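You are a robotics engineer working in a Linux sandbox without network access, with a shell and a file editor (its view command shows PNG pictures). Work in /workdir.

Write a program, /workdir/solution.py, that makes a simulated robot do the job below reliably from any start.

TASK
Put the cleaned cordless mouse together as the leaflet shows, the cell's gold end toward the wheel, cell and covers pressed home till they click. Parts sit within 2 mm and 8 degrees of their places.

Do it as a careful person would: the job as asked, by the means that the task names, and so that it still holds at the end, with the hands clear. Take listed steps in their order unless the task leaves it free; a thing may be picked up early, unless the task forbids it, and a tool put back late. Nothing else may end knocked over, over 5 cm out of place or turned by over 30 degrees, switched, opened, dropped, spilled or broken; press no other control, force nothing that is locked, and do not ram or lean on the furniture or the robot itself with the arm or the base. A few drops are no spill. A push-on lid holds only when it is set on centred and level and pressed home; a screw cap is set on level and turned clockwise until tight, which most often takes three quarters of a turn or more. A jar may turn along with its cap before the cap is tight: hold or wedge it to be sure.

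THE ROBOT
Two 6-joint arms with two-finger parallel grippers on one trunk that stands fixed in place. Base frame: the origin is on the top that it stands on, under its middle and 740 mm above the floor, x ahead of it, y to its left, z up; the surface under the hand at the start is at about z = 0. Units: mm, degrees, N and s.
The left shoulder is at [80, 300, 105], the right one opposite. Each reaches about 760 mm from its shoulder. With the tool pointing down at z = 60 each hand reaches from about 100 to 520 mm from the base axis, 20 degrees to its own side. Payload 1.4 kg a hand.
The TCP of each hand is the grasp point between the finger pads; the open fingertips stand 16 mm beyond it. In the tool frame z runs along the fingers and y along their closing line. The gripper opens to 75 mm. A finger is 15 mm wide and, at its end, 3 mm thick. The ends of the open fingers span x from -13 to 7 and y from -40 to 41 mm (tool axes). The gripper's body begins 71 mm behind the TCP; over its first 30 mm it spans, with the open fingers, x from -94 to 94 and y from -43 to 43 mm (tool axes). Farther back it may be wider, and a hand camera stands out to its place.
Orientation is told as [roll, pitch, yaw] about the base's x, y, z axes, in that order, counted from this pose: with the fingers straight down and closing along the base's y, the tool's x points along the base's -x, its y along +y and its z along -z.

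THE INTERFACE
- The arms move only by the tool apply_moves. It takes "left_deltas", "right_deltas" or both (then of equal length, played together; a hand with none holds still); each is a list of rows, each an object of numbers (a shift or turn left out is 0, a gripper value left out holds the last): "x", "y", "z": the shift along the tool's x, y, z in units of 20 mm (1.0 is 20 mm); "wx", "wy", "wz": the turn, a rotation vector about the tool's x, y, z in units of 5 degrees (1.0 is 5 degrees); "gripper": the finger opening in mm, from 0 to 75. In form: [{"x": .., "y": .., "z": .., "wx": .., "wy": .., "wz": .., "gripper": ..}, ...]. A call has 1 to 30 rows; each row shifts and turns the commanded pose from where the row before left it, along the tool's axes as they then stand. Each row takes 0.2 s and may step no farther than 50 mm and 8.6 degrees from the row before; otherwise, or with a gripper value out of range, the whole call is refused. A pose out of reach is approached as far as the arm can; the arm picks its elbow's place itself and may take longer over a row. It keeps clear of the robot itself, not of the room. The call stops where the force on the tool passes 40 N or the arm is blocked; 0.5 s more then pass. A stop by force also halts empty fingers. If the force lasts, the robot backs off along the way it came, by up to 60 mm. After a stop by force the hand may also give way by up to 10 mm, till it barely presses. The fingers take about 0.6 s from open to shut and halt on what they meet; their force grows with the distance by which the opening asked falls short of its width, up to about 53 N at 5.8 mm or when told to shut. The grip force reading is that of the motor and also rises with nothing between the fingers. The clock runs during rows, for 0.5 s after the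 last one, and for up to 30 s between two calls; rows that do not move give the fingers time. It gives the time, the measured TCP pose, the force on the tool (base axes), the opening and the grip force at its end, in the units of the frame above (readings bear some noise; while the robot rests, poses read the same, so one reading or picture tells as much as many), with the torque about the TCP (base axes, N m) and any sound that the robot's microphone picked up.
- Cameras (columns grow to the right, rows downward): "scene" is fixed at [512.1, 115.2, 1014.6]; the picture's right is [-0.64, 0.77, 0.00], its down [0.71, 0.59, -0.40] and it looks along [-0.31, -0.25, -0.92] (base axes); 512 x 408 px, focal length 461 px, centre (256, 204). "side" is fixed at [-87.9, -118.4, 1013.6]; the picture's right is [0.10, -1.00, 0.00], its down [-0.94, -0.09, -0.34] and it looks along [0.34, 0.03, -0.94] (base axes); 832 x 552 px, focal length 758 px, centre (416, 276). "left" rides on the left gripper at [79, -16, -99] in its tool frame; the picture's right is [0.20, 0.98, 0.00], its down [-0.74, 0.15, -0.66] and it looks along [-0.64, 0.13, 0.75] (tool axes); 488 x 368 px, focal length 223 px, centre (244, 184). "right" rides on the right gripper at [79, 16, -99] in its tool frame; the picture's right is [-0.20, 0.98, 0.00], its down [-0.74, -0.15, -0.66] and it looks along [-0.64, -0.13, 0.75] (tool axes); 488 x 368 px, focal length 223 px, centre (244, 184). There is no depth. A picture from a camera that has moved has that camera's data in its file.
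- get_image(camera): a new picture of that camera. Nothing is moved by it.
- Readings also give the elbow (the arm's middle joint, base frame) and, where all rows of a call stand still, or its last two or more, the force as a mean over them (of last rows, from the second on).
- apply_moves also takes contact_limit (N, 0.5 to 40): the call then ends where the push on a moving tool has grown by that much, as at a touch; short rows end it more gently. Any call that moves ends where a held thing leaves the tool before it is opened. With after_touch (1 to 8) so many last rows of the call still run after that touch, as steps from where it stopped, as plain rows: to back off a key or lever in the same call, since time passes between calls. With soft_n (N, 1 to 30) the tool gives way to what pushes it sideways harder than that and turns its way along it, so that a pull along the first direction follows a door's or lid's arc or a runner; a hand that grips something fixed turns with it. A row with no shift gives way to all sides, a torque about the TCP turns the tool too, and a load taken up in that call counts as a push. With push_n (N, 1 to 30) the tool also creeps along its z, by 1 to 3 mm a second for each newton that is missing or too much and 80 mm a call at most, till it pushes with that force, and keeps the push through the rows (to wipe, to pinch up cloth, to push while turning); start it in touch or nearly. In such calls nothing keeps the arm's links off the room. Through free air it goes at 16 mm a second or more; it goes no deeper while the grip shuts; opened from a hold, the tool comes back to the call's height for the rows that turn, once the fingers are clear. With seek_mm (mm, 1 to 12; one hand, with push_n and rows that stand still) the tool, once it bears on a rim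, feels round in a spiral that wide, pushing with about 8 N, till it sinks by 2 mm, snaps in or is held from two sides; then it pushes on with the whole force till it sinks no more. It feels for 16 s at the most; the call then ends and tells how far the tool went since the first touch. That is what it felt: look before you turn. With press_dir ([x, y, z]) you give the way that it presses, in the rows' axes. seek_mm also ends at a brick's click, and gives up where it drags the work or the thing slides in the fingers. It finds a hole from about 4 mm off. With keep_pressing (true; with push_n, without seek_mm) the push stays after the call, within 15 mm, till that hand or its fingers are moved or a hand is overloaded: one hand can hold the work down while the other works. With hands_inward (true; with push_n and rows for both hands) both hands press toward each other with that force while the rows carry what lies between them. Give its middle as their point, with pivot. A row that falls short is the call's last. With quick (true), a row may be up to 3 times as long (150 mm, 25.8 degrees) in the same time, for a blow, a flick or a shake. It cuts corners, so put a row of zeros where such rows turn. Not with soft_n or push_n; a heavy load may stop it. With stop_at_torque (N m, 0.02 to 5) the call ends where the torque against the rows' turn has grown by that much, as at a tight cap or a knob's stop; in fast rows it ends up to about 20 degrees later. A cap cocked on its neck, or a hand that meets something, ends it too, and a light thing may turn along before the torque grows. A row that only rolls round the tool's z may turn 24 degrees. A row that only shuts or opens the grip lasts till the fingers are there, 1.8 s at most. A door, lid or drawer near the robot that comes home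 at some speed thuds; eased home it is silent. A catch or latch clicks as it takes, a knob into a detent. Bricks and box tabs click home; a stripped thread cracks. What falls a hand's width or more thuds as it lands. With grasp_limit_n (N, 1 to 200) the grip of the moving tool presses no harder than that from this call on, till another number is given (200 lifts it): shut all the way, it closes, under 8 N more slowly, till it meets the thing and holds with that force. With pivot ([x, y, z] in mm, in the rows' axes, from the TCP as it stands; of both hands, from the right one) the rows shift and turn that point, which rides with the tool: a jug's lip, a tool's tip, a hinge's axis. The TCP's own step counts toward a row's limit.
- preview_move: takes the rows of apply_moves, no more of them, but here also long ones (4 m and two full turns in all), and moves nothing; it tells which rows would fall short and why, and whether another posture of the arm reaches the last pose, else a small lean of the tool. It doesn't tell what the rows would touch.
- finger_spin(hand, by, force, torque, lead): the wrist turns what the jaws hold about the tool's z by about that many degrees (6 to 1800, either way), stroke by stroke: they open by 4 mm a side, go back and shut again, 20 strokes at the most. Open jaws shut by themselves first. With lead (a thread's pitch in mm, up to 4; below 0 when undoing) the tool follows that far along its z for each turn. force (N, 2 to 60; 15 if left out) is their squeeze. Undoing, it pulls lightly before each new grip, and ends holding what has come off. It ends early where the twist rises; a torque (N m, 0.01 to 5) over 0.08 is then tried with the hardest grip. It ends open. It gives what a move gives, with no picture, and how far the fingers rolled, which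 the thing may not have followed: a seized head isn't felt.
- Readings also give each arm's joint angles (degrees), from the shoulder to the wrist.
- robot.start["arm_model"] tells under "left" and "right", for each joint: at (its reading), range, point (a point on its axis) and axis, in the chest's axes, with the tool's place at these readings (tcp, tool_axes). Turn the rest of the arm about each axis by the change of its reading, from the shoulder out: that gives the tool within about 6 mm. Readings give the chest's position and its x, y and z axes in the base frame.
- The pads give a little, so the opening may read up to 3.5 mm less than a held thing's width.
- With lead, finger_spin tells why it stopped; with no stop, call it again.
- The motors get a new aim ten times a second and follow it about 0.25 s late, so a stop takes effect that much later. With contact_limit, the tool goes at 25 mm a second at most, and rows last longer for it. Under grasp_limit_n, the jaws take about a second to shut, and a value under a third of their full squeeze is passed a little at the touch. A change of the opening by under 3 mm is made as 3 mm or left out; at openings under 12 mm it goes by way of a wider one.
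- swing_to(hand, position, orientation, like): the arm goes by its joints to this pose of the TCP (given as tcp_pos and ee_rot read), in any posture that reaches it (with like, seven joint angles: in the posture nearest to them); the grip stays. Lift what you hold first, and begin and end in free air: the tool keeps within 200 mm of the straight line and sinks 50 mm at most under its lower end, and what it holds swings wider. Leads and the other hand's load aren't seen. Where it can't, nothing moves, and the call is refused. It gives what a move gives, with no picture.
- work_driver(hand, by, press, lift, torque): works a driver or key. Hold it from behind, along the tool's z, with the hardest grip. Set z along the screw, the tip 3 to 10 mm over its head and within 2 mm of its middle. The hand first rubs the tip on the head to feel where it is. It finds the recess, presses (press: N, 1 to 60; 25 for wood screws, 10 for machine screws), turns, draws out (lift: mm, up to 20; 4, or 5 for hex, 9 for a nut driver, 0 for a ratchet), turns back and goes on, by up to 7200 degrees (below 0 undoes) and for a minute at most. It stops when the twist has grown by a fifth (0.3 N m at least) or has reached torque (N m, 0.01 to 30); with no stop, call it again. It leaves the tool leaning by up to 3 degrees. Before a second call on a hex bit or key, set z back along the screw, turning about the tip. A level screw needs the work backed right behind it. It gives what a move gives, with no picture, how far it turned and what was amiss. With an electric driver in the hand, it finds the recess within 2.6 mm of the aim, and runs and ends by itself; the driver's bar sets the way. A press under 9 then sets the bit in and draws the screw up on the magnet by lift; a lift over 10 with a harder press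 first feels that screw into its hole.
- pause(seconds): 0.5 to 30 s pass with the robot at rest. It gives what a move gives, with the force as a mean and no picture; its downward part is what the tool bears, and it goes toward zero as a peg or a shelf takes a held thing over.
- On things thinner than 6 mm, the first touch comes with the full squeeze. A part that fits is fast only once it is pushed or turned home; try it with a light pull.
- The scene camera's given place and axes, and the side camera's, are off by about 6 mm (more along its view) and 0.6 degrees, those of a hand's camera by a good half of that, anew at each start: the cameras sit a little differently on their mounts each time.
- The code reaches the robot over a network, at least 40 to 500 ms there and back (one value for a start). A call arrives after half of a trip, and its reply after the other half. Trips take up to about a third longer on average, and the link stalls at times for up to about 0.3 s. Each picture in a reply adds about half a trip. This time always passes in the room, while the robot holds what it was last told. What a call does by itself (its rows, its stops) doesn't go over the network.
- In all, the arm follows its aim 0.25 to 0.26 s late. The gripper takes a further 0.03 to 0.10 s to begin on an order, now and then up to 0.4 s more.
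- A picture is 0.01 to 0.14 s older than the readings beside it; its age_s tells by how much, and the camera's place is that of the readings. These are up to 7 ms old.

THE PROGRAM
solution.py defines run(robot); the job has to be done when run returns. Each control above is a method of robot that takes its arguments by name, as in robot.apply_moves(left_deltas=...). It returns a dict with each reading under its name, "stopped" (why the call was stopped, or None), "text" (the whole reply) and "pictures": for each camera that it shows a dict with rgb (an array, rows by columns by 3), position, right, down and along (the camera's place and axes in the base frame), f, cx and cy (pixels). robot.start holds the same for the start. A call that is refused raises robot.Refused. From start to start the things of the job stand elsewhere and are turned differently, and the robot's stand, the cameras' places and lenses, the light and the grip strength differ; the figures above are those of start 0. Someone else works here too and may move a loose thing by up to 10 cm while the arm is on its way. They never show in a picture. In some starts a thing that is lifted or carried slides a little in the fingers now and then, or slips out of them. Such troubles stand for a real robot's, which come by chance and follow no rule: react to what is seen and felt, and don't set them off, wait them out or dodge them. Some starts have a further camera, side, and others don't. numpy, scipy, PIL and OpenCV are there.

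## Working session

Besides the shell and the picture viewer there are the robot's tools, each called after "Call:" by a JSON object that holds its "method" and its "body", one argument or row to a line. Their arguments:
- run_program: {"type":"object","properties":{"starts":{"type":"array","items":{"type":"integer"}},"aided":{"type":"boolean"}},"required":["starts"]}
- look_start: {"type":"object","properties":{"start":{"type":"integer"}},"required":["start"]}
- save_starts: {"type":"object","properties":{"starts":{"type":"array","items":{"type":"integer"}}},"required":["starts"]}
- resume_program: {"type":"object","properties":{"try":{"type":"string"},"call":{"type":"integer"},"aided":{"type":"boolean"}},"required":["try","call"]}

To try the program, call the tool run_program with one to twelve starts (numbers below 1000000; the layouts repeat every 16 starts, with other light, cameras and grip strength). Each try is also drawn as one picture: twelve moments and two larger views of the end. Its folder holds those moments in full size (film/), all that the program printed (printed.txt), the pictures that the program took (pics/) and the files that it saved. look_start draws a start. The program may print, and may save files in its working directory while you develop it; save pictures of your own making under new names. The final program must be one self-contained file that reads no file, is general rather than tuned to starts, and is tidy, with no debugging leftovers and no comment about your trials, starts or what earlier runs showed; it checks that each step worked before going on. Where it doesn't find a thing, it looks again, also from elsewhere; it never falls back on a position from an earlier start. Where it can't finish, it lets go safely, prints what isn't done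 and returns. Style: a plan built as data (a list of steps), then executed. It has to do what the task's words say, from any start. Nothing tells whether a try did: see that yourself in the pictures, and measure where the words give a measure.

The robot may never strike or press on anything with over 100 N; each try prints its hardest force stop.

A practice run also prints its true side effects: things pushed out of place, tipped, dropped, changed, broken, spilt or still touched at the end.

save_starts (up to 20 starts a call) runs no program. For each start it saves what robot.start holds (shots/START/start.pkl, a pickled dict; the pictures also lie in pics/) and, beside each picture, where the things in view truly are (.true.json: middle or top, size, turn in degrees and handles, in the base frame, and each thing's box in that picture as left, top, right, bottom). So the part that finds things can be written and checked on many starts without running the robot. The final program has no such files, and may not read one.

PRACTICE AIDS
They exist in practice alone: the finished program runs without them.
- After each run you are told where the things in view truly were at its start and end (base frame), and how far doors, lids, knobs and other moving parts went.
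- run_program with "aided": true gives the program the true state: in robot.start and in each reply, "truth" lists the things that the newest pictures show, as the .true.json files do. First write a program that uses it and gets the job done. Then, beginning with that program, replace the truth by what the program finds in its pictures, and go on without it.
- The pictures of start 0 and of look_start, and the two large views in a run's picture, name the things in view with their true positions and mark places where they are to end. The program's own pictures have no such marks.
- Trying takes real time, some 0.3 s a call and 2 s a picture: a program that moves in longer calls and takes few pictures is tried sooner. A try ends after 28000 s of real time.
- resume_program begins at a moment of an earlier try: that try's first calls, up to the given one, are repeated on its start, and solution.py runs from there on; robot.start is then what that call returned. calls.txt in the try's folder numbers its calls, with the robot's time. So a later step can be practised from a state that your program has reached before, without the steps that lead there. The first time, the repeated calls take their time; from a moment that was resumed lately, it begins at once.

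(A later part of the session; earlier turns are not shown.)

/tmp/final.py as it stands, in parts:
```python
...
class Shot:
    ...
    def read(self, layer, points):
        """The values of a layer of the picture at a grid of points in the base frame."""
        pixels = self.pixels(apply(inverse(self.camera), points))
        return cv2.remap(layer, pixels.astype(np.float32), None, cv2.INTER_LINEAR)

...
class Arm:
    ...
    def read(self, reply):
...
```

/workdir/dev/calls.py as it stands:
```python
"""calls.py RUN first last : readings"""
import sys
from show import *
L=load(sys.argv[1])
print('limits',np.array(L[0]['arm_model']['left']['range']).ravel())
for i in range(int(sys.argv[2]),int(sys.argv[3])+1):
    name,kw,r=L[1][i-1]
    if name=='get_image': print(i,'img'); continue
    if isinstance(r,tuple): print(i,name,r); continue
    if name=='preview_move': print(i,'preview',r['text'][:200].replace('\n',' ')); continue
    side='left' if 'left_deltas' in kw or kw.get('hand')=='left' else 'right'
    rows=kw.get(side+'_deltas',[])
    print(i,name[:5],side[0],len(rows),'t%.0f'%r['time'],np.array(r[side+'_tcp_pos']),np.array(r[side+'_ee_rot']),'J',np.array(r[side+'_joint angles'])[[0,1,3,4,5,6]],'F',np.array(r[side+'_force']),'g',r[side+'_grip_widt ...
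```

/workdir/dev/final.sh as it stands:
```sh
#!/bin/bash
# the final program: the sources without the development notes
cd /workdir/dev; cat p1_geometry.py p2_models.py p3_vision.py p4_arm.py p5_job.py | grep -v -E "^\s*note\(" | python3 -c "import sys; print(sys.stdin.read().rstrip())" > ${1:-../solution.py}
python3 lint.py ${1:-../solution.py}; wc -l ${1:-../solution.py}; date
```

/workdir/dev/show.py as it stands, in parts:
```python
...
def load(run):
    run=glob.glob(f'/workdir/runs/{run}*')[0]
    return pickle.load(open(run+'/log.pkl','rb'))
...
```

```bash
cd /workdir/dev; python3 calls.py 040_start191 355 357 | cut -c1-200;  python3 calls.py 040_start191 380 382 | cut -c1-200; python3 calls.py 040_start191 398 403 | cut -c1-200; echo; python3 calls.py 037_start189 547 550 | cut -c1-200; python3 calls.py 037_start189 567 570 | cut -c1-200;  python3 calls.py 037_start189 587 591 | cut -c1-200; python3 - <<'EOF'
import pickle
for run,cs in(('040_start191',(356,357,360,380,381,420,421)),('037_start189',(548,549))):
    L=pickle.load(open(f'/workdir/runs/{run}/log.pkl','rb'))
    for c in cs:
        k,kw,r=L[1][c-1]; print(run,c,k,r.get('right_grip_force'),r.get('right_grip_width'),r.get('heard'))
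EOF
python3 show.py 040_start191 355,358,379,400 2>&1 | tail -2
```

```text
limits [-148.  173.  -88.  118.    0.    0.    2.  175.  -88.   88.    2.  178. -118.  118.]
355 img
356 apply r 4 t777 [ 280.7 -191.6   21.7] [  3.7  -2.2 -14.1] J [ 19.2   3.4 125.1  47.7  88.1  33.3] F [-0.9  0.  -0.5] g 52.7   
357 apply r 10 t780 [ 281.8 -192.2   54.7] [  3.9  -2.5 -14.2] J [ 19.    0.5 120.   55.2  88.1  33.2] F [ 0.2  0.5 -2.3] g 52.7   
limits [-148.  173.  -88.  118.    0.    0.    2.  175.  -88.   88.    2.  178. -118.  118.]
380 apply r 4 t839 [ 278.5 -189.2   20.6] [  3.5   9.2 -13.8] J [ 16.5  12.7 117.3  56.2  82.3  30.2] F [3.1 0.9 0.4] g 52.7   
381 apply r 10 t842 [ 275.8 -190.1   45.5] [  3.2   9.7 -13.8] J [ 16.5  10.4 114.1  62.2  82.3  30.1] F [-0.4  0.  -1.1] g 49.0  stopped in row 10 (right hand): the held thing left the tool; the comm
382 apply r 5 t844 [ 273.9 -190.1   84.6] [  2.6  10.9 -13.9] J [ 16.6   8.9 107.1  72.2  82.2  30.1] F [-0.9  0.7 -2.3] g 13.1   
limits [-148.  173.  -88.  118.    0.    0.    2.  175.  -88.   88.    2.  178. -118.  118.]
398 apply r 4 t903 [ 259.  -184.2   21.2] [ -3.4   9.5 144.7] J [ 47.7 -11.  141.3  45.1  99.  -97.7] F [ 0.4 -0.2  2. ] g 57.5   
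399 apply r 10 t906 [ 257.  -187.8   46.2] [ -3.3   9.5 144.6] J [ 47.4 -14.5 137.7  52.2  99.  -97.8] F [-0.2  0.8 -2. ] g 57.5   
400 img
401 preview every row is in reach
402 apply r 26 t911 [ 255.4 -186.7  106.1] [ -2.9   9.2 143.9] J [ 47.8 -16.9 125.4  67.7  98.9 -96.6] F [-0.2 -1.9 -1.7] g 41.9  stopped in row 9 (right hand): the held thing left the tool; the comma
403 apply r 5 t912 [ 256.1 -186.8  150. ] [ -2.7   9.3 143.8] J [ 47.7 -16.6 115.2  77.7  98.9 -96.6] F [ 0.7 -0.7 -1.8] g 3.2   

limits [-148.  173.  -88.  118.    0.    0.    2.  175.  -88.   88.    2.  178. -118.  118.]
547 img
548 preview every row is in reach
549 apply r 30 t1167 [ 313.  -300.5  110.6] [  0.8  -1.5 -31. ] J [ -4.6   2.9 104.7  70.7  90.   26.4] F [-2.7  0.3 -1.2] g 39.9 thud stopped in row 11 (right hand): the held thing left the tool; the
550 apply r 5 t1169 [ 311.7 -300.5  155.5] [  0.7  -1.3 -30.9] J [-4.6  3.  94.4 81.2 90.  26.3] F [-1.2  0.2 -0.8] g 0.0   
limits [-148.  173.  -88.  118.    0.    0.    2.  175.  -88.   88.    2.  178. -118.  118.]
567 img
568 preview every row is in reach
569 apply r 25 t1225 [ 318.4 -310.9  110.2] [  0.8   7.6 -26.9] J [-7.7 12.3 96.1 78.5 86.7 19. ] F [ 0.4  0.3 -1.6] g 33.2  stopped in row 7 (right hand): the held thing left the tool; the commanded 
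570 apply r 5 t1227 [ 318.1 -310.7  144.8] [  0.7   7.9 -26.9] J [-7.7 12.4 88.2 86.7 86.8 19.1] F [-1.1  0.1 -2.1] g 0.0   OOR
limits [-148.  173.  -88.  118.    0.    0.    2.  175.  -88.   88.    2.  178. -118.  118.]
587 apply r 9 t1275 [ 321.  -301.2   63.4] [  1.6 -11.2 -26.2] J [ -2.2  -2.1 119.9  51.3  93.   23.6] F [ 0.7  0.2 -2. ] g 51.8   
588 img
589 preview every row is in reach
590 apply r 30 t1283 [262.9 -71.9  57.6] [  1.3 -12.7  61.5] J [ 48.    7.2 111.5  49.3  85.8 -13.3] F [-0.8 -0.4  0.9] g 36.0  stopped in row 30 (right hand): the held thing left the tool; the comman
591 apply r 5 t1285 [262.7 -73.7  95.2] [  1.5 -11.2  61.5] J [ 47.8   6.8 103.3  59.4  85.9 -13.4] F [ 0.  -0.3 -2. ] g 0.3   
040_start191 356 apply_moves 21.4 52.7 None
040_start191 357 apply_moves 21.3 52.7 None
040_start191 360 apply_moves 0.0 25.5 None
040_start191 380 apply_moves 21.3 52.7 None
040_start191 381 apply_moves 0.1 49.0 None
040_start191 420 apply_moves 22.0 53.4 None
040_start191 421 apply_moves 22.2 53.4 None
037_start189 548 preview_move None None None
037_start189 549 apply_moves 0.1 39.9 thud
```

View /workdir/w/a.png

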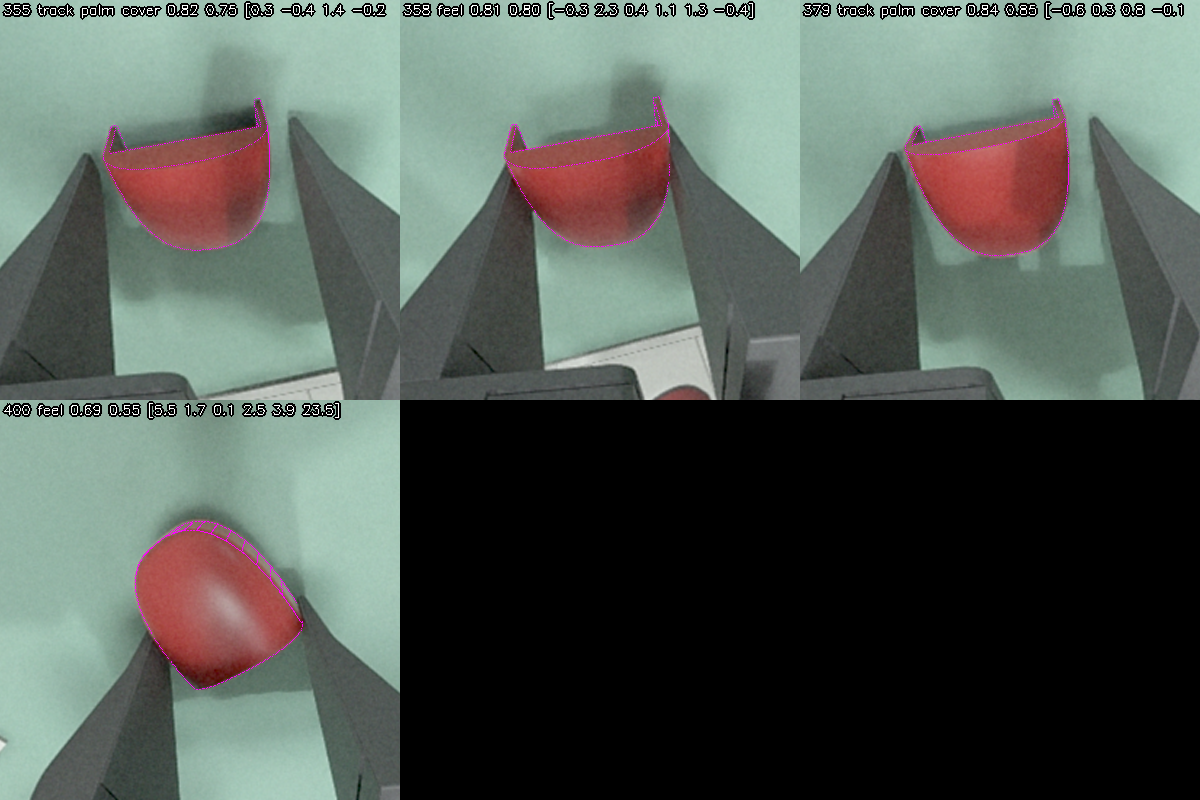

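```bash
cd /workdir; cat > dev/st_slip.py <<'EOF'
import glob,re,collections
lifts=collections.Counter(); slips=collections.Counter(); slid=collections.Counter(); seq={}
for d in sorted(glob.glob('/workdir/runs/0*_start*')):
    r=int(d.split('/')[-1][:3])
    if r not in(30,32,36,37,40): continue
    try: L=open(d+'/notes.txt').read().split('\n')
    except: continue
    s=''; key=None
    for t in L:
        m=re.match(r'\d+ go to (.*) (left|right) (\S+) (\S+) (\S+) (\S+)',t)
        if m: part=m.group(1); odd=abs(int(m.group(4)))>20 or m.group(5)!='0' or m.group(6)!='0'
        if ' gripped ' in t: key=(part,'odd' if odd else 'square'); lifts[key]+=1; s+=' '+part[0].replace('b','B' if 'cover' in part else 'b')+("'" if odd else ''); done=False
        if key and 'TROUBLE' in t and not done:
            if 'slipped' in t or 'left the tool' in t: slips[key]+=1; s+='!'; done=True
            elif 'has slid' in t: slid[key]+=1; s+='~'; done=True
    if '!' in s or '~' in s: print(d[-12:],s)
for k in sorted(lifts): print(k,lifts[k],'slips',slips[k],'slid',slid[k])
EOF
python3 dev/st_slip.py
```

```text
030_start128  m'! m' b' w' c' B' p' p'
030_start129  m' b' w' c' B'~ B' B'! B' B' B' p'
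030_start131  m' b' w' c' B' p'~ p' p' p'
030_start136  m' b' w' c' B' p'! p'
030_start138  m'! b' w' c'
030_start139  b'~ b' w' c' B' p' p'
030_start141  m' b' w' c'~ c' B' B'! B' p'
030_start143  m' b'~ b' w' c' c' B' p'
032_start144  m! m b' b w c c~ c B B B B B
032_start146  m! b! b! b~ b w c' c~ c B~ B p' p
032_start147  m b w c B p! p
032_start152  m b w c B~ B B' B' B p
032_start155  b'~ b! b w c B p
032_start156  m b w c'! c'~ c' c'! c' c B p
036_start160  b' b w w c c~ c w B B p p
036_start162  m b w c' c! c c c c c c c c c c c
036_start164  b' b! w c c B~ B p p
036_start171  b'~ b w' c B p
036_start172  b w c'~ c B p
036_start173  m b w' w'~ w w' c B' B p
037_start177  m b w c! c c B p p
037_start178  m b w! w c' c B B B p p p
037_start180  m b' b! b w c B~ B B B p
037_start182  m b~ b w c B p
037_start187  m b'~ b w c B p p
037_start189  m b w c c B'! B'! B p! p! p! p' p' p
040_start167  m b b! b w c B p
040_start188  b w c' c B~ B p' p p~ p
040_start190  m'~ m b w c B p
040_start191  m'~ m'~ m b b w c c B p! p! p'! p p
('board', 'odd') 27 slips 0 slid 5
('board', 'square') 62 slips 6 slid 2
('button cover', 'odd') 25 slips 4 slid 1
('button cover', 'square') 64 slips 0 slid 5
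('cell', 'odd') 29 slips 2 slid 3
('cell', 'square') 74 slips 2 slid 3
('mouse', 'odd') 18 slips 2 slid 3
('mouse', 'square') 37 slips 2 slid 0
('palm cover', 'odd') 25 slips 2 slid 1
('palm cover', 'square') 67 slips 6 slid 1
('wheel', 'odd') 17 slips 0 slid 1
('wheel', 'square') 52 slips 1 slid 0
```

```bash
cd /workdir/dev; mkdir -p v40; cp p*.py v40/; ./final.sh; cd ..; python3 -m py_compile solution.py && rm -rf __pycache__; grep -n -i -E "open\(|pickle|print\(|start [0-9]|trial run|earlier|debug|TODO|DEV" solution.py; tail -42 solution.py
```

```text
2001 ../solution.py
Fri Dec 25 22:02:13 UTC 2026
1997:            print(f'Gave up: {reason}. Not done:', '; '.join(words for words, _, _ in PLAN[number:]))
2001:        print(f'The hands are not clear: {reason}.')
                self.survey()
                spots = self.free_places(part, yaw_of(here) + np.arange(0, 360, 30))
                spots.append((10 * REGRIP, part.on_table(here)))
                self.set_down(arm, [(cost + length(gap(here, place)) / 10, place) for cost, place in spots])

    def withdraw(self, _):
        """Takes both arms well clear of the mouse."""
        for arm in self.arms:
            self.park(arm)

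    def carry_out(self, step, name):
        """Tries a step of the plan until it has worked. Gives None, or what went wrong last."""
        self.begin_step(name)
        for _ in range(ATTEMPTS):
            try:
                self.free_hands()
                step(self, name)
                return None
            except (Trouble, self.robot.Refused, *BAD_FITS) as trouble:
                self.shun()
                self.wary, reason = True, str(trouble)
        return reason


PLAN = [('lay the shell within easy reach', Bench.set_out, 'mouse'),
        ('seat the board on its pins', Bench.fit, 'board'),
        ('drop the wheel into its forks', Bench.fit, 'wheel'),
        ('press the cell in, gold end toward the wheel', Bench.fit, 'cell'),
        ('press the button cover on', Bench.fit, 'button cover'),
        ('press the palm cover on', Bench.fit, 'palm cover')]


def run(robot):
    bench = Bench(robot)
    for number, (_, step, name) in enumerate(PLAN):
        reason = bench.carry_out(step, name)
        if reason and step is not Bench.set_out:
            print(f'Gave up: {reason}. Not done:', '; '.join(words for words, _, _ in PLAN[number:]))
            break
    reason = bench.carry_out(Bench.withdraw, None)
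    if reason:
        print(f'The hands are not clear: {reason}.')
```

Call:
{"method": "run_program", "body": {
  "starts": [1008,2017,3010,4003,5012,6006,7015,8008,9001,10010,11003,12013],
  "aided": false
}}

```text
start 1008: the program ran to its end; ended at 778 s after 331 calls; force stops 0; side effects: none; picture: runs/041_start1008/film.png
truly, at the start (base frame, mm): mouse bottom shell middle [265.0, 178.0, 10.0], turned -116.0 degrees; mouse board middle [192.0, -316.0, 8.0], turned -93.0 degrees; mouse wheel middle [285.0, -147.0, 12.0], turned 2.0 degrees; penlight cell middle [198.0, -60.0, 7.0], turned -169.0 degrees; button cover middle [237.0, -216.0, 14.0], turned 116.0 degrees; palm cover middle [274.0, -318.0, 15.0], turned 163.0 degrees; leaflet middle [570.0, -262.0, 133.0], turned -87.0 degrees; scorched cell middle [279.0, 485.0, 13.0], turned -90.0 degrees; spare cell rest middle [278.0, 485.0, 3.0], turned -90.0 degrees; cell rest middle [268.0, 80.0, 3.0], turned -90.0 degrees; wheel holder middle [318.0, 5.0, 5.0], turned -90.0 degrees; pack cover middle [278.0, 700.0, 20.0], turned -90.0 degrees; battery pack shell middle [278.0, 700.0, 16.0], turned -90.0 degrees; leaflet middle [587.0, 700.0, 133.0], turned -90.0 degrees
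truly, at the end (base frame, mm): mouse bottom shell middle [163.0, 100.0, 10.0], turned 134.0 degrees; mouse board middle [147.0, 85.0, 13.0], turned 134.0 degrees; mouse wheel middle [145.0, 82.0, 19.0], turned -46.0 degrees; penlight cell middle [178.0, 114.0, 14.0], turned 135.0 degrees; button cover middle [143.0, 81.0, 20.0], turned 134.0 degrees; palm cover middle [182.0, 119.0, 20.0], turned 134.0 degrees; scorched cell middle [279.0, 485.0, 13.0], turned -90.0 degrees; spare cell rest middle [278.0, 485.0, 3.0], turned -90.0 degrees; pack cover middle [278.0, 700.0, 20.0], turned -90.0 degrees; battery pack shell middle [278.0, 700.0, 16.0], turned -90.0 degrees

start 2017: the program ran to its end; ended at 580 s after 249 calls; force stops 0; side effects: none; picture: runs/041_start2017/film.png
truly, at the start (base frame, mm): mouse bottom shell middle [414.0, 114.0, 10.0], turned 15.0 degrees; mouse board middle [235.0, 119.0, 8.0], turned -179.0 degrees; mouse wheel middle [265.0, -25.0, 12.0], turned 175.0 degrees; penlight cell middle [231.0, 351.0, 7.0], turned -73.0 degrees; button cover middle [376.0, -58.0, 14.0], turned 5.0 degrees; palm cover middle [173.0, -168.0, 15.0], turned -126.0 degrees; wheel holder middle [318.0, 205.0, 5.0], turned -90.0 degrees; cell rest middle [268.0, 280.0, 3.0], turned -90.0 degrees; leaflet middle [606.0, 52.0, 133.0], turned -94.0 degrees
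truly, at the end (base frame, mm): mouse bottom shell middle [196.0, 45.0, 10.0], turned 90.0 degrees; mouse board middle [174.0, 45.0, 13.0], turned 90.0 degrees; mouse wheel middle [170.0, 45.0, 19.0], turned 90.0 degrees; penlight cell middle [217.0, 45.0, 13.0], turned 90.0 degrees; button cover middle [169.0, 45.0, 20.0], turned 91.0 degrees; palm cover middle [223.0, 45.0, 20.0], turned 91.0 degrees; cell rest middle [268.0, 280.0, 3.0], turned -90.0 degrees; wheel holder middle [318.0, 205.0, 5.0], turned -90.0 degrees

start 3010: the program ran to its end; ended at 620 s after 282 calls; force stops 0; side effects: none; picture: runs/041_start3010/film.png
truly, at the start (base frame, mm): mouse bottom shell middle [354.0, -154.0, 10.0], turned -46.0 degrees; mouse board middle [162.0, 19.0, 8.0], turned -104.0 degrees; mouse wheel middle [189.0, 176.0, 12.0], turned 12.0 degrees; penlight cell middle [49.0, -79.0, 7.0], turned 7.0 degrees; button cover middle [314.0, -258.0, 14.0], turned -168.0 degrees; palm cover middle [171.0, -345.0, 15.0], turned -121.0 degrees; leaflet middle [567.0, -209.0, 133.0], turned -91.0 degrees; scorched cell middle [279.0, 485.0, 13.0], turned -90.0 degrees; spare cell rest middle [278.0, 485.0, 3.0], turned -90.0 degrees; cell rest middle [268.0, 80.0, 3.0], turned -90.0 degrees; wheel holder middle [318.0, 5.0, 5.0], turned -90.0 degrees; pack cover middle [278.0, 700.0, 20.0], turned -90.0 degrees; battery pack shell middle [278.0, 700.0, 16.0], turned -90.0 degrees; leaflet middle [587.0, 700.0, 133.0], turned -90.0 degrees
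truly, at the end (base frame, mm): mouse bottom shell middle [207.0, -53.0, 10.0], turned -62.0 degrees; mouse board middle [226.0, -42.0, 13.0], turned -62.0 degrees; mouse wheel middle [229.0, -41.0, 19.0], turned 118.0 degrees; penlight cell middle [188.0, -62.0, 14.0], turned -61.0 degrees; button cover middle [231.0, -40.0, 20.0], turned -63.0 degrees; palm cover middle [183.0, -65.0, 20.0], turned -63.0 degrees; scorched cell middle [279.0, 485.0, 13.0], turned -90.0 degrees; spare cell rest middle [278.0, 485.0, 3.0], turned -90.0 degrees; pack cover middle [278.0, 700.0, 20.0], turned -90.0 degrees; battery pack shell middle [278.0, 700.0, 16.0], turned -90.0 degrees

start 4003: the program ran to its end; ended at 709 s after 306 calls; force stops 0; side effects: none; picture: runs/041_start4003/film.png
truly, at the start (base frame, mm): mouse bottom shell middle [278.0, 72.0, 10.0], turned -178.0 degrees; mouse board middle [208.0, -94.0, 8.0], turned 15.0 degrees; mouse wheel middle [166.0, 41.0, 12.0], turned 65.0 degrees; penlight cell middle [383.0, 21.0, 7.0], turned -104.0 degrees; button cover middle [357.0, -104.0, 14.0], turned -161.0 degrees; palm cover middle [285.0, -233.0, 15.0], turned 48.0 degrees; wheel holder middle [318.0, 205.0, 5.0], turned -90.0 degrees; cell rest middle [268.0, 280.0, 3.0], turned -90.0 degrees; leaflet middle [596.0, 17.0, 133.0], turned -96.0 degrees; scorched cell middle [279.0, 685.0, 13.0], turned -90.0 degrees; spare cell rest middle [278.0, 685.0, 3.0], turned -90.0 degrees
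truly, at the end (base frame, mm): mouse bottom shell middle [255.0, 0.0, 10.0], turned -75.0 degrees; mouse board middle [276.0, 5.0, 13.0], turned -76.0 degrees; mouse wheel middle [280.0, 6.0, 19.0], turned -76.0 degrees; penlight cell middle [235.0, -5.0, 13.0], turned -75.0 degrees; button cover middle [282.0, 7.0, 20.0], turned -74.0 degrees; palm cover middle [229.0, -7.0, 20.0], turned -75.0 degrees; scorched cell middle [279.0, 685.0, 13.0], turned -90.0 degrees; spare cell rest middle [278.0, 685.0, 3.0], turned -90.0 degrees; cell rest middle [268.0, 280.0, 3.0], turned -90.0 degrees; wheel holder middle [318.0, 205.0, 5.0], turned -90.0 degrees; pack cover middle [278.0, 900.0, 20.0], turned -90.0 degrees; battery pack shell middle [278.0, 900.0, 16.0], turned -90.0 degrees

start 5012: the program ran to its end; ended at 625 s after 298 calls; force stops 0; side effects: none; picture: runs/041_start5012/film.png
truly, at the start (base frame, mm): mouse bottom shell middle [232.0, -50.0, 10.0], turned 178.0 degrees; mouse board middle [167.0, 295.0, 8.0], turned 85.0 degrees; mouse wheel middle [191.0, 83.0, 12.0], turned 69.0 degrees; penlight cell middle [321.0, 42.0, 7.0], turned -95.0 degrees; button cover middle [332.0, -63.0, 14.0], turned 149.0 degrees; palm cover middle [280.0, -232.0, 15.0], turned -111.0 degrees; wheel holder middle [318.0, 205.0, 5.0], turned -90.0 degrees; cell rest middle [268.0, 280.0, 3.0], turned -90.0 degrees; leaflet middle [550.0, -4.0, 133.0], turned -98.0 degrees
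truly, at the end (base frame, mm): mouse bottom shell middle [232.0, -53.0, 10.0], turned 178.0 degrees; mouse board middle [232.0, -75.0, 13.0], turned 178.0 degrees; mouse wheel middle [232.0, -79.0, 19.0], turned 179.0 degrees; penlight cell middle [233.0, -32.0, 13.0], turned 177.0 degrees; button cover middle [231.0, -80.0, 20.0], turned 177.0 degrees; palm cover middle [233.0, -26.0, 20.0], turned 178.0 degrees; cell rest middle [268.0, 280.0, 3.0], turned -90.0 degrees; wheel holder middle [318.0, 205.0, 5.0], turned -90.0 degrees

start 6006: the program ran to its end; ended at 545 s after 263 calls; force stops 0; side effects: none; picture: runs/041_start6006/film.png
truly, at the start (base frame, mm): mouse bottom shell middle [370.0, 165.0, 10.0], turned 8.0 degrees; mouse board middle [123.0, 96.0, 8.0], turned -6.0 degrees; mouse wheel middle [272.0, -113.0, 12.0], turned -92.0 degrees; penlight cell middle [289.0, 78.0, 7.0], turned -71.0 degrees; button cover middle [131.0, -97.0, 14.0], turned 95.0 degrees; palm cover middle [290.0, -215.0, 15.0], turned -53.0 degrees; wheel holder middle [268.0, 155.0, 5.0], turned -90.0 degrees; cell rest middle [218.0, 230.0, 3.0], turned -90.0 degrees; leaflet middle [539.0, -46.0, 133.0], turned -87.0 degrees; scorched cell middle [229.0, 635.0, 13.0], turned -90.0 degrees; spare cell rest middle [228.0, 635.0, 3.0], turned -90.0 degrees
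truly, at the end (base frame, mm): mouse bottom shell middle [213.0, -10.0, 10.0], turned 91.0 degrees; mouse board middle [191.0, -11.0, 13.0], turned 91.0 degrees; mouse wheel middle [187.0, -12.0, 19.0], turned 91.0 degrees; penlight cell middle [234.0, -10.0, 13.0], turned 92.0 degrees; button cover middle [186.0, -11.0, 20.0], turned 90.0 degrees; palm cover middle [240.0, -10.0, 20.0], turned 90.0 degrees; scorched cell middle [229.0, 635.0, 13.0], turned -90.0 degrees; spare cell rest middle [228.0, 635.0, 3.0], turned -90.0 degrees; cell rest middle [218.0, 230.0, 3.0], turned -90.0 degrees; pack cover middle [228.0, 850.0, 20.0], turned -90.0 degrees; battery pack shell middle [228.0, 850.0, 16.0], turned -90.0 degrees; wheel holder middle [268.0, 155.0, 5.0], turned -90.0 degrees

start 7015: the program ran to its end; ended at 491 s after 228 calls; force stops 0; side effects: none; picture: runs/041_start7015/film.png
truly, at the start (base frame, mm): mouse bottom shell middle [205.0, -246.0, 10.0], turned 57.0 degrees; mouse board middle [188.0, 162.0, 8.0], turned -103.0 degrees; mouse wheel middle [192.0, -40.0, 12.0], turned 97.0 degrees; penlight cell middle [280.0, 48.0, 7.0], turned 66.0 degrees; button cover middle [114.0, 6.0, 14.0], turned -133.0 degrees; palm cover middle [368.0, 0.0, 15.0], turned 179.0 degrees; wheel holder middle [268.0, 205.0, 5.0], turned -90.0 degrees; cell rest middle [218.0, 280.0, 3.0], turned -90.0 degrees; leaflet middle [557.0, 70.0, 133.0], turned -91.0 degrees
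truly, at the end (base frame, mm): mouse bottom shell middle [204.0, -244.0, 10.0], turned 57.0 degrees; mouse board middle [185.0, -232.0, 13.0], turned 57.0 degrees; mouse wheel middle [182.0, -230.0, 19.0], turned 57.0 degrees; penlight cell middle [221.0, -255.0, 14.0], turned 57.0 degrees; button cover middle [181.0, -229.0, 20.0], turned 58.0 degrees; palm cover middle [227.0, -258.0, 20.0], turned 58.0 degrees; cell rest middle [218.0, 280.0, 3.0], turned -90.0 degrees; wheel holder middle [268.0, 205.0, 5.0], turned -90.0 degrees

start 8008: the program ran to its end; ended at 929 s after 500 calls; force stops 0; side effects: none; picture: runs/041_start8008/film.png
truly, at the start (base frame, mm): mouse bottom shell middle [204.0, -49.0, 10.0], turned 173.0 degrees; mouse board middle [461.0, 182.0, 8.0], turned 124.0 degrees; mouse wheel middle [323.0, 61.0, 12.0], turned -102.0 degrees; penlight cell middle [374.0, 159.0, 7.0], turned 10.0 degrees; button cover middle [168.0, 212.0, 14.0], turned -113.0 degrees; palm cover middle [308.0, -151.0, 15.0], turned 135.0 degrees; cell rest middle [268.0, 230.0, 3.0], turned -90.0 degrees; wheel holder middle [318.0, 155.0, 5.0], turned -90.0 degrees; leaflet middle [599.0, 23.0, 133.0], turned -91.0 degrees; scorched cell middle [279.0, 635.0, 13.0], turned -90.0 degrees; spare cell rest middle [278.0, 635.0, 3.0], turned -90.0 degrees
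truly, at the end (base frame, mm): mouse bottom shell middle [229.0, -40.0, 10.0], turned 86.0 degrees; mouse board middle [207.0, -39.0, 13.0], turned 87.0 degrees; mouse wheel middle [203.0, -39.0, 19.0], turned 87.0 degrees; penlight cell middle [250.0, -41.0, 14.0], turned -95.0 degrees; button cover middle [202.0, -38.0, 20.0], turned 86.0 degrees; palm cover middle [256.0, -42.0, 20.0], turned 87.0 degrees; scorched cell middle [279.0, 635.0, 13.0], turned -90.0 degrees; spare cell rest middle [278.0, 635.0, 3.0], turned -90.0 degrees; cell rest middle [268.0, 230.0, 3.0], turned -90.0 degrees; pack cover middle [278.0, 850.0, 20.0], turned -90.0 degrees; battery pack shell middle [278.0, 850.0, 16.0], turned -90.0 degrees

start 9001: the program ran to its end; ended at 561 s after 278 calls; force stops 0; side effects: none; picture: runs/041_start9001/film.png
truly, at the start (base frame, mm): mouse bottom shell middle [161.0, -16.0, 10.0], turned -100.0 degrees; mouse board middle [341.0, 29.0, 8.0], turned -15.0 degrees; mouse wheel middle [255.0, 158.0, 12.0], turned 88.0 degrees; penlight cell middle [346.0, 290.0, 7.0], turned 20.0 degrees; button cover middle [359.0, 118.0, 14.0], turned -3.0 degrees; palm cover middle [207.0, -126.0, 15.0], turned -36.0 degrees; wheel holder middle [318.0, 205.0, 5.0], turned -90.0 degrees; cell rest middle [268.0, 280.0, 3.0], turned -90.0 degrees; leaflet middle [586.0, 52.0, 133.0], turned -79.0 degrees
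truly, at the end (base frame, mm): mouse bottom shell middle [205.0, 17.0, 10.0], turned 91.0 degrees; mouse board middle [183.0, 17.0, 13.0], turned 91.0 degrees; mouse wheel middle [179.0, 17.0, 19.0], turned 91.0 degrees; penlight cell middle [226.0, 17.0, 13.0], turned 91.0 degrees; button cover middle [178.0, 16.0, 20.0], turned 91.0 degrees; palm cover middle [232.0, 17.0, 20.0], turned 91.0 degrees; cell rest middle [268.0, 280.0, 3.0], turned -90.0 degrees; wheel holder middle [318.0, 205.0, 5.0], turned -90.0 degrees; pack cover middle [278.0, 900.0, 20.0], turned -90.0 degrees; battery pack shell middle [278.0, 900.0, 16.0], turned -90.0 degrees

start 10010: the program ran to its end; ended at 960 s after 385 calls; force stops 0; side effects: none; picture: runs/041_start10010/film.png
truly, at the start (base frame, mm): mouse bottom shell middle [149.0, -34.0, 10.0], turned -164.0 degrees; mouse board middle [354.0, 133.0, 8.0], turned 162.0 degrees; mouse wheel middle [301.0, 23.0, 12.0], turned 137.0 degrees; penlight cell middle [139.0, 321.0, 7.0], turned 174.0 degrees; button cover middle [81.0, 135.0, 14.0], turned -135.0 degrees; palm cover middle [245.0, -75.0, 15.0], turned -160.0 degrees; wheel holder middle [318.0, 205.0, 5.0], turned -90.0 degrees; cell rest middle [268.0, 280.0, 3.0], turned -90.0 degrees; leaflet middle [575.0, 33.0, 133.0], turned -87.0 degrees; scorched cell middle [279.0, 685.0, 13.0], turned -90.0 degrees; spare cell rest middle [278.0, 685.0, 3.0], turned -90.0 degrees
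truly, at the end (base frame, mm): mouse bottom shell middle [206.0, 40.0, 10.0], turned 106.0 degrees; mouse board middle [184.0, 35.0, 13.0], turned 106.0 degrees; mouse wheel middle [181.0, 33.0, 19.0], turned -74.0 degrees; penlight cell middle [225.0, 46.0, 14.0], turned 106.0 degrees; button cover middle [180.0, 32.0, 20.0], turned 106.0 degrees; palm cover middle [232.0, 48.0, 20.0], turned 107.0 degrees; scorched cell middle [279.0, 685.0, 13.0], turned -90.0 degrees; spare cell rest middle [278.0, 685.0, 3.0], turned -90.0 degrees; cell rest middle [268.0, 280.0, 3.0], turned -90.0 degrees; wheel holder middle [318.0, 205.0, 5.0], turned -90.0 degrees; pack cover middle [278.0, 900.0, 20.0], turned -90.0 degrees; battery pack shell middle [278.0, 900.0, 16.0], turned -90.0 degrees

start 11003: the program ran to its end; ended at 621 s after 313 calls; force stops 0; side effects: none; picture: runs/041_start11003/film.png
truly, at the start (base frame, mm): mouse bottom shell middle [189.0, -41.0, 10.0], turned -84.0 degrees; mouse board middle [120.0, -230.0, 8.0], turned -122.0 degrees; mouse wheel middle [216.0, -214.0, 12.0], turned -62.0 degrees; penlight cell middle [338.0, 15.0, 7.0], turned -51.0 degrees; button cover middle [327.0, -147.0, 14.0], turned -126.0 degrees; palm cover middle [167.0, -375.0, 15.0], turned -140.0 degrees; cell rest middle [218.0, 130.0, 3.0], turned -90.0 degrees; wheel holder middle [268.0, 55.0, 5.0], turned -90.0 degrees; leaflet middle [535.0, -33.0, 133.0], turned -79.0 degrees
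truly, at the end (base frame, mm): mouse bottom shell middle [217.0, -15.0, 10.0], turned 88.0 degrees; mouse board middle [195.0, -13.0, 13.0], turned 85.0 degrees; mouse wheel middle [191.0, -13.0, 19.0], turned 88.0 degrees; penlight cell middle [238.0, -15.0, 13.0], turned 87.0 degrees; button cover middle [190.0, -14.0, 20.0], turned 88.0 degrees; palm cover middle [244.0, -15.0, 20.0], turned 88.0 degrees; cell rest middle [218.0, 130.0, 3.0], turned -90.0 degrees

start 12013: the program ran to its end; ended at 1314 s after 676 calls; force stops 0; side effects: none; picture: runs/041_start12013/film.png
truly, at the start (base frame, mm): mouse bottom shell middle [255.0, -35.0, 10.0], turned -25.0 degrees; mouse board middle [341.0, -147.0, 8.0], turned 43.0 degrees; mouse wheel middle [348.0, 104.0, 12.0], turned 159.0 degrees; penlight cell middle [215.0, 322.0, 7.0], turned -58.0 degrees; button cover middle [127.0, -182.0, 14.0], turned -8.0 degrees; palm cover middle [291.0, -232.0, 15.0], turned -136.0 degrees; wheel holder middle [268.0, 155.0, 5.0], turned -90.0 degrees; cell rest middle [218.0, 230.0, 3.0], turned -90.0 degrees; leaflet middle [525.0, 37.0, 133.0], turned -96.0 degrees
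truly, at the end (base frame, mm): mouse bottom shell middle [218.0, 33.0, 10.0], turned 91.0 degrees; mouse board middle [196.0, 33.0, 13.0], turned 91.0 degrees; mouse wheel middle [192.0, 33.0, 19.0], turned 90.0 degrees; penlight cell middle [239.0, 33.0, 13.0], turned 92.0 degrees; button cover middle [191.0, 32.0, 20.0], turned 90.0 degrees; palm cover middle [245.0, 33.0, 20.0], turned 91.0 degrees; cell rest middle [218.0, 230.0, 3.0], turned -90.0 degrees; wheel holder middle [268.0, 155.0, 5.0], turned -90.0 degrees
```

```bash
cd /workdir; cat runs/041*/printed.txt; ls runs/041_start8008/pics | tail -32 | tr '\n' ' '; python3 - <<'EOF'
import glob,cv2,numpy as np
P=sorted(p for p in glob.glob('/workdir/runs/041_start8008/pics/*.png') if 'left' in p or 'right' in p)
sel=P[-34::3][:12]
T=[]
for p in sel:
    im=cv2.imread(p); im=cv2.resize(im[30:300,90:400],(310,270)); cv2.putText(im,p.split('/')[-1],(4,14),0,.45,(0,255,255),1); T.append(im)
while len(T)%4: T.append(T[-1]*0)
cv2.imwrite('/workdir/w/a.png',np.vstack([np.hstack(T[k:k+4]) for k in range(0,len(T),4)]))
EOF
```

```text
443_right.json 443_right.png 444_right.json 444_right.png 452_right.json 452_right.png 453_right.json 453_right.png 461_right.json 461_right.png 469_right.json 469_right.png 470_right.json 470_right.png 478_right.json 478_right.png 481_right.json 481_right.png 482_right.json 482_right.png 492_right.json 492_right.png 496_right.json 496_right.png 503_right.json 503_right.png 519_right.json 519_right.png 528_left.json 528_left.png 532_left.json 532_left.png 
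```

View /workdir/w/a.png

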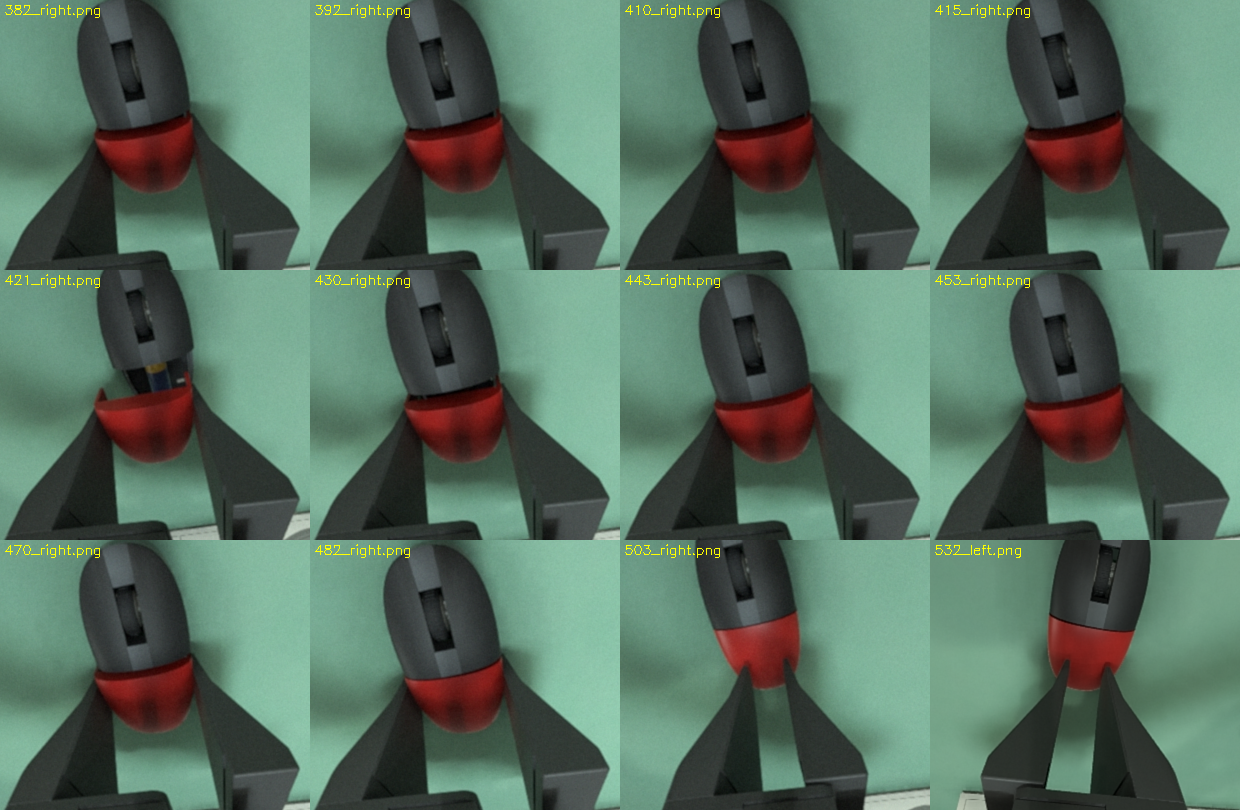

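Call:
{"method": "run_program", "body": {
  "starts": [13004,14014,15007],
  "aided": false
}}

```text
start 13004: the program ran to its end; ended at 668 s after 344 calls; force stops 0; side effects: none; picture: runs/042_start13004/film.png
truly, at the start (base frame, mm): mouse bottom shell middle [158.0, 21.0, 10.0], turned -129.0 degrees; mouse board middle [187.0, 141.0, 8.0], turned -171.0 degrees; mouse wheel middle [248.0, 134.0, 12.0], turned 124.0 degrees; penlight cell middle [162.0, 260.0, 7.0], turned -97.0 degrees; button cover middle [333.0, 106.0, 14.0], turned 156.0 degrees; palm cover middle [61.0, -121.0, 15.0], turned -156.0 degrees; wheel holder middle [268.0, 255.0, 5.0], turned -90.0 degrees; cell rest middle [218.0, 330.0, 3.0], turned -90.0 degrees; leaflet middle [499.0, 14.0, 133.0], turned -94.0 degrees
truly, at the end (base frame, mm): mouse bottom shell middle [205.0, -39.0, 10.0], turned 90.0 degrees; mouse board middle [183.0, -38.0, 13.0], turned 89.0 degrees; mouse wheel middle [180.0, -38.0, 19.0], turned -91.0 degrees; penlight cell middle [226.0, -39.0, 13.0], turned 90.0 degrees; button cover middle [178.0, -39.0, 20.0], turned 89.0 degrees; palm cover middle [232.0, -39.0, 20.0], turned 90.0 degrees; cell rest middle [218.0, 330.0, 3.0], turned -90.0 degrees; wheel holder middle [268.0, 255.0, 5.0], turned -90.0 degrees

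start 14014: the program ran to its end; ended at 869 s after 424 calls; force stops 0; side effects: none; picture: runs/042_start14014/film.png
truly, at the start (base frame, mm): mouse bottom shell middle [88.0, 131.0, 10.0], turned 170.0 degrees; mouse board middle [101.0, -10.0, 8.0], turned -134.0 degrees; mouse wheel middle [247.0, 91.0, 12.0], turned -167.0 degrees; penlight cell middle [284.0, -22.0, 7.0], turned 61.0 degrees; button cover middle [154.0, -128.0, 14.0], turned 63.0 degrees; palm cover middle [320.0, -112.0, 15.0], turned -177.0 degrees; cell rest middle [268.0, 230.0, 3.0], turned -90.0 degrees; wheel holder middle [318.0, 155.0, 5.0], turned -90.0 degrees; leaflet middle [593.0, -109.0, 133.0], turned -94.0 degrees; scorched cell middle [279.0, 635.0, 13.0], turned -90.0 degrees; spare cell rest middle [278.0, 635.0, 3.0], turned -90.0 degrees
truly, at the end (base frame, mm): mouse bottom shell middle [186.0, 45.0, 10.0], turned -136.0 degrees; mouse board middle [201.0, 29.0, 13.0], turned -136.0 degrees; mouse wheel middle [204.0, 26.0, 19.0], turned -136.0 degrees; penlight cell middle [172.0, 60.0, 13.0], turned -136.0 degrees; button cover middle [205.0, 26.0, 20.0], turned -136.0 degrees; palm cover middle [168.0, 65.0, 20.0], turned -137.0 degrees; scorched cell middle [279.0, 635.0, 13.0], turned -90.0 degrees; spare cell rest middle [278.0, 635.0, 3.0], turned -90.0 degrees; cell rest middle [268.0, 230.0, 3.0], turned -90.0 degrees

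start 15007: the program ran to its end; ended at 1549 s after 697 calls; force stops 0; side effects: none; picture: runs/042_start15007/film.png
truly, at the start (base frame, mm): mouse bottom shell middle [180.0, -224.0, 10.0], turned 153.0 degrees; mouse board middle [438.0, -169.0, 8.0], turned -7.0 degrees; mouse wheel middle [323.0, 177.0, 12.0], turned -68.0 degrees; penlight cell middle [320.0, -94.0, 7.0], turned 45.0 degrees; button cover middle [193.0, -30.0, 14.0], turned 56.0 degrees; palm cover middle [295.0, -200.0, 15.0], turned 77.0 degrees; leaflet middle [609.0, -199.0, 133.0], turned -84.0 degrees; scorched cell middle [279.0, 485.0, 13.0], turned -90.0 degrees; spare cell rest middle [278.0, 485.0, 3.0], turned -90.0 degrees; cell rest middle [268.0, 80.0, 3.0], turned -90.0 degrees; wheel holder middle [318.0, 5.0, 5.0], turned -90.0 degrees; pack cover middle [278.0, 700.0, 20.0], turned -90.0 degrees; battery pack shell middle [278.0, 700.0, 16.0], turned -90.0 degrees; leaflet middle [587.0, 700.0, 133.0], turned -90.0 degrees
truly, at the end (base frame, mm): mouse bottom shell middle [168.0, -153.0, 10.0], turned 93.0 degrees; mouse board middle [145.0, -155.0, 13.0], turned 95.0 degrees; mouse wheel middle [141.0, -155.0, 19.0], turned 95.0 degrees; penlight cell middle [188.0, -151.0, 14.0], turned 94.0 degrees; button cover middle [140.0, -154.0, 20.0], turned 94.0 degrees; palm cover middle [195.0, -151.0, 20.0], turned 94.0 degrees; scorched cell middle [279.0, 485.0, 13.0], turned -90.0 degrees; spare cell rest middle [278.0, 485.0, 3.0], turned -90.0 degrees; pack cover middle [278.0, 700.0, 20.0], turned -90.0 degrees; battery pack shell middle [278.0, 700.0, 16.0], turned -90.0 degrees
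```

```bash
cd /workdir; for d in runs/041_* runs/042_*; do echo "$(basename $d) regains: $(grep swing_to $d/calls.txt | cut -d' ' -f1 | tr '\n' ' ') printed: $(cat $d/printed.txt) same: $(cmp -s $d/solution.py solution.py && echo yes)"; done; grep -v -E "apply_moves$|get_image$|preview_move$" runs/041_start12013/calls.txt | head
```

```text
041_start10010 regains: 203  printed:  same: yes
041_start1008 regains:  printed:  same: yes
041_start11003 regains:  printed:  same: yes
041_start12013 regains: 50 81 336 441 488  printed:  same: yes
041_start2017 regains:  printed:  same: yes
041_start3010 regains:  printed:  same: yes
041_start4003 regains:  printed:  same: yes
041_start5012 regains:  printed:  same: yes
041_start6006 regains:  printed:  same: yes
041_start7015 regains:  printed:  same: yes
041_start8008 regains: 142  printed:  same: yes
041_start9001 regains: 23  printed:  same: yes
042_start13004 regains:  printed:  same: yes
042_start14014 regains: 53 84  printed:  same: yes
042_start15007 regains: 158 200 232 246 333  printed:  same: yes
50 140.2 s swing_to
51 141.8 s pause
81 228.1 s swing_to
82 229.7 s pause
336 699.0 s swing_to
337 700.6 s pause
441 851.8 s swing_to
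442 853.4 s pause
488 971.0 s swing_to
489 972.6 s pause
```

```bash
cd /workdir; python3 - <<'EOF'
import glob,cv2,numpy as np
T=[]
for d in sorted(glob.glob('runs/04[12]_*')):
    C=[l.split() for l in open(d+'/calls.txt') if l.strip() and l.split()[0].isdigit()]
    P=sorted(p for p in glob.glob(d+'/pics/*.png') if not p.split('/')[-1].startswith('000'))
    G=[k for k,c in enumerate(C) if c[-1]=='get_image']
    for k,c in enumerate(C):
        if c[-1]!='swing_to': continue
        i=sum(g<k for g in G)
        nxt=P[i].split('/')[-1]; print(d[9:],c[0],len(P),len(G),P[i-1].split('/')[-1],'->',nxt,'calls since picture',k-G[i-1])
        im=cv2.imread(P[i-1]); im=cv2.resize(im[40:290,110:380],(240,222)); cv2.putText(im,d[14:]+' @'+c[0],(4,14),0,.45,(0,255,255),1); T.append(im)
while len(T)%5: T.append(T[-1]*0)
cv2.imwrite('/workdir/w/a.png',np.vstack([np.hstack(T[k:k+5]) for k in range(0,len(T),5)]))
EOF
```

```text
start10010 203 97 97 234_left.png -> 244_scene.png calls since picture 4
start12013 50 116 116 061_right.png -> 072_scene.png calls since picture 4
start12013 81 116 116 099_right.png -> 109_scene.png calls since picture 3
start12013 336 116 116 374_left.png -> 384_left.png calls since picture 4
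start12013 441 116 116 482_left.png -> 491_left.png calls since picture 4
start12013 488 116 116 525_left.png -> 540_left.png calls since picture 10
start8008 142 114 114 165_left.png -> 175_scene.png calls since picture 4
start9001 23 73 73 026_right.png -> 037_scene.png calls since picture 4
start14014 53 102 102 066_left.png -> 077_scene.png calls since picture 4
start14014 84 102 102 103_right.png -> 114_scene.png calls since picture 4
start15007 158 134 134 184_left.png -> 222_right.png calls since picture 4
start15007 200 134 134 230_right.png -> 256_right.png calls since picture 3
start15007 232 134 134 263_right.png -> 272_scene.png calls since picture 4
start15007 246 134 134 278_left.png -> 315_right.png calls since picture 4
start15007 333 134 134 369_right.png -> 378_scene.png calls since picture 5
```

View /workdir/w/a.png

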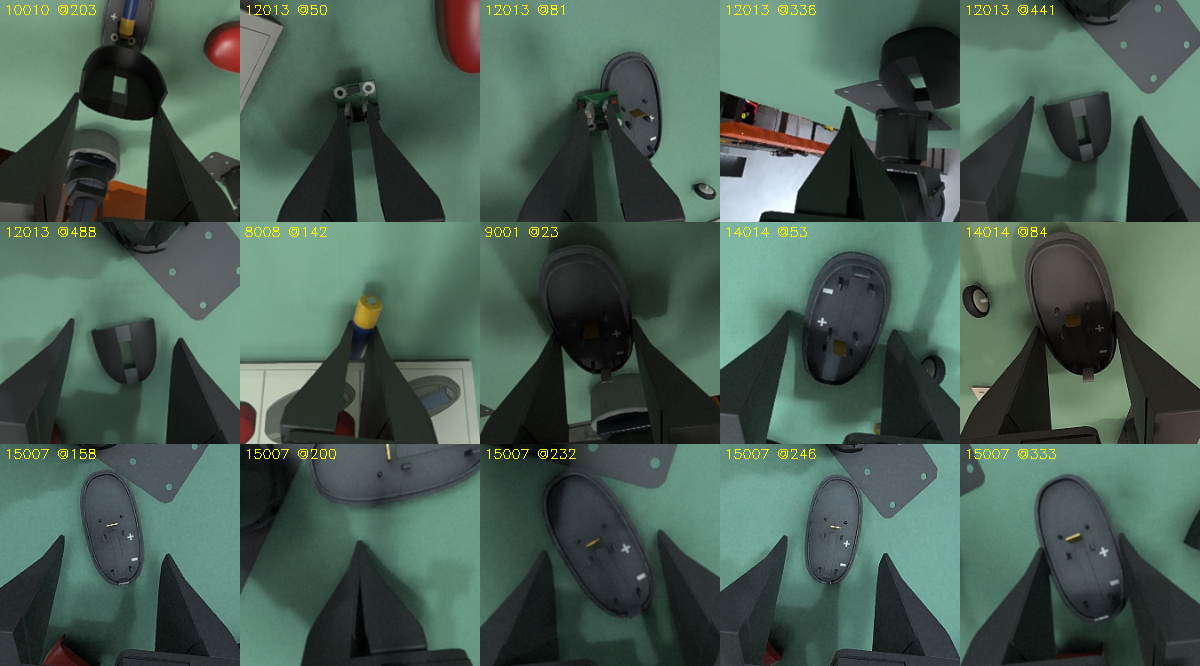

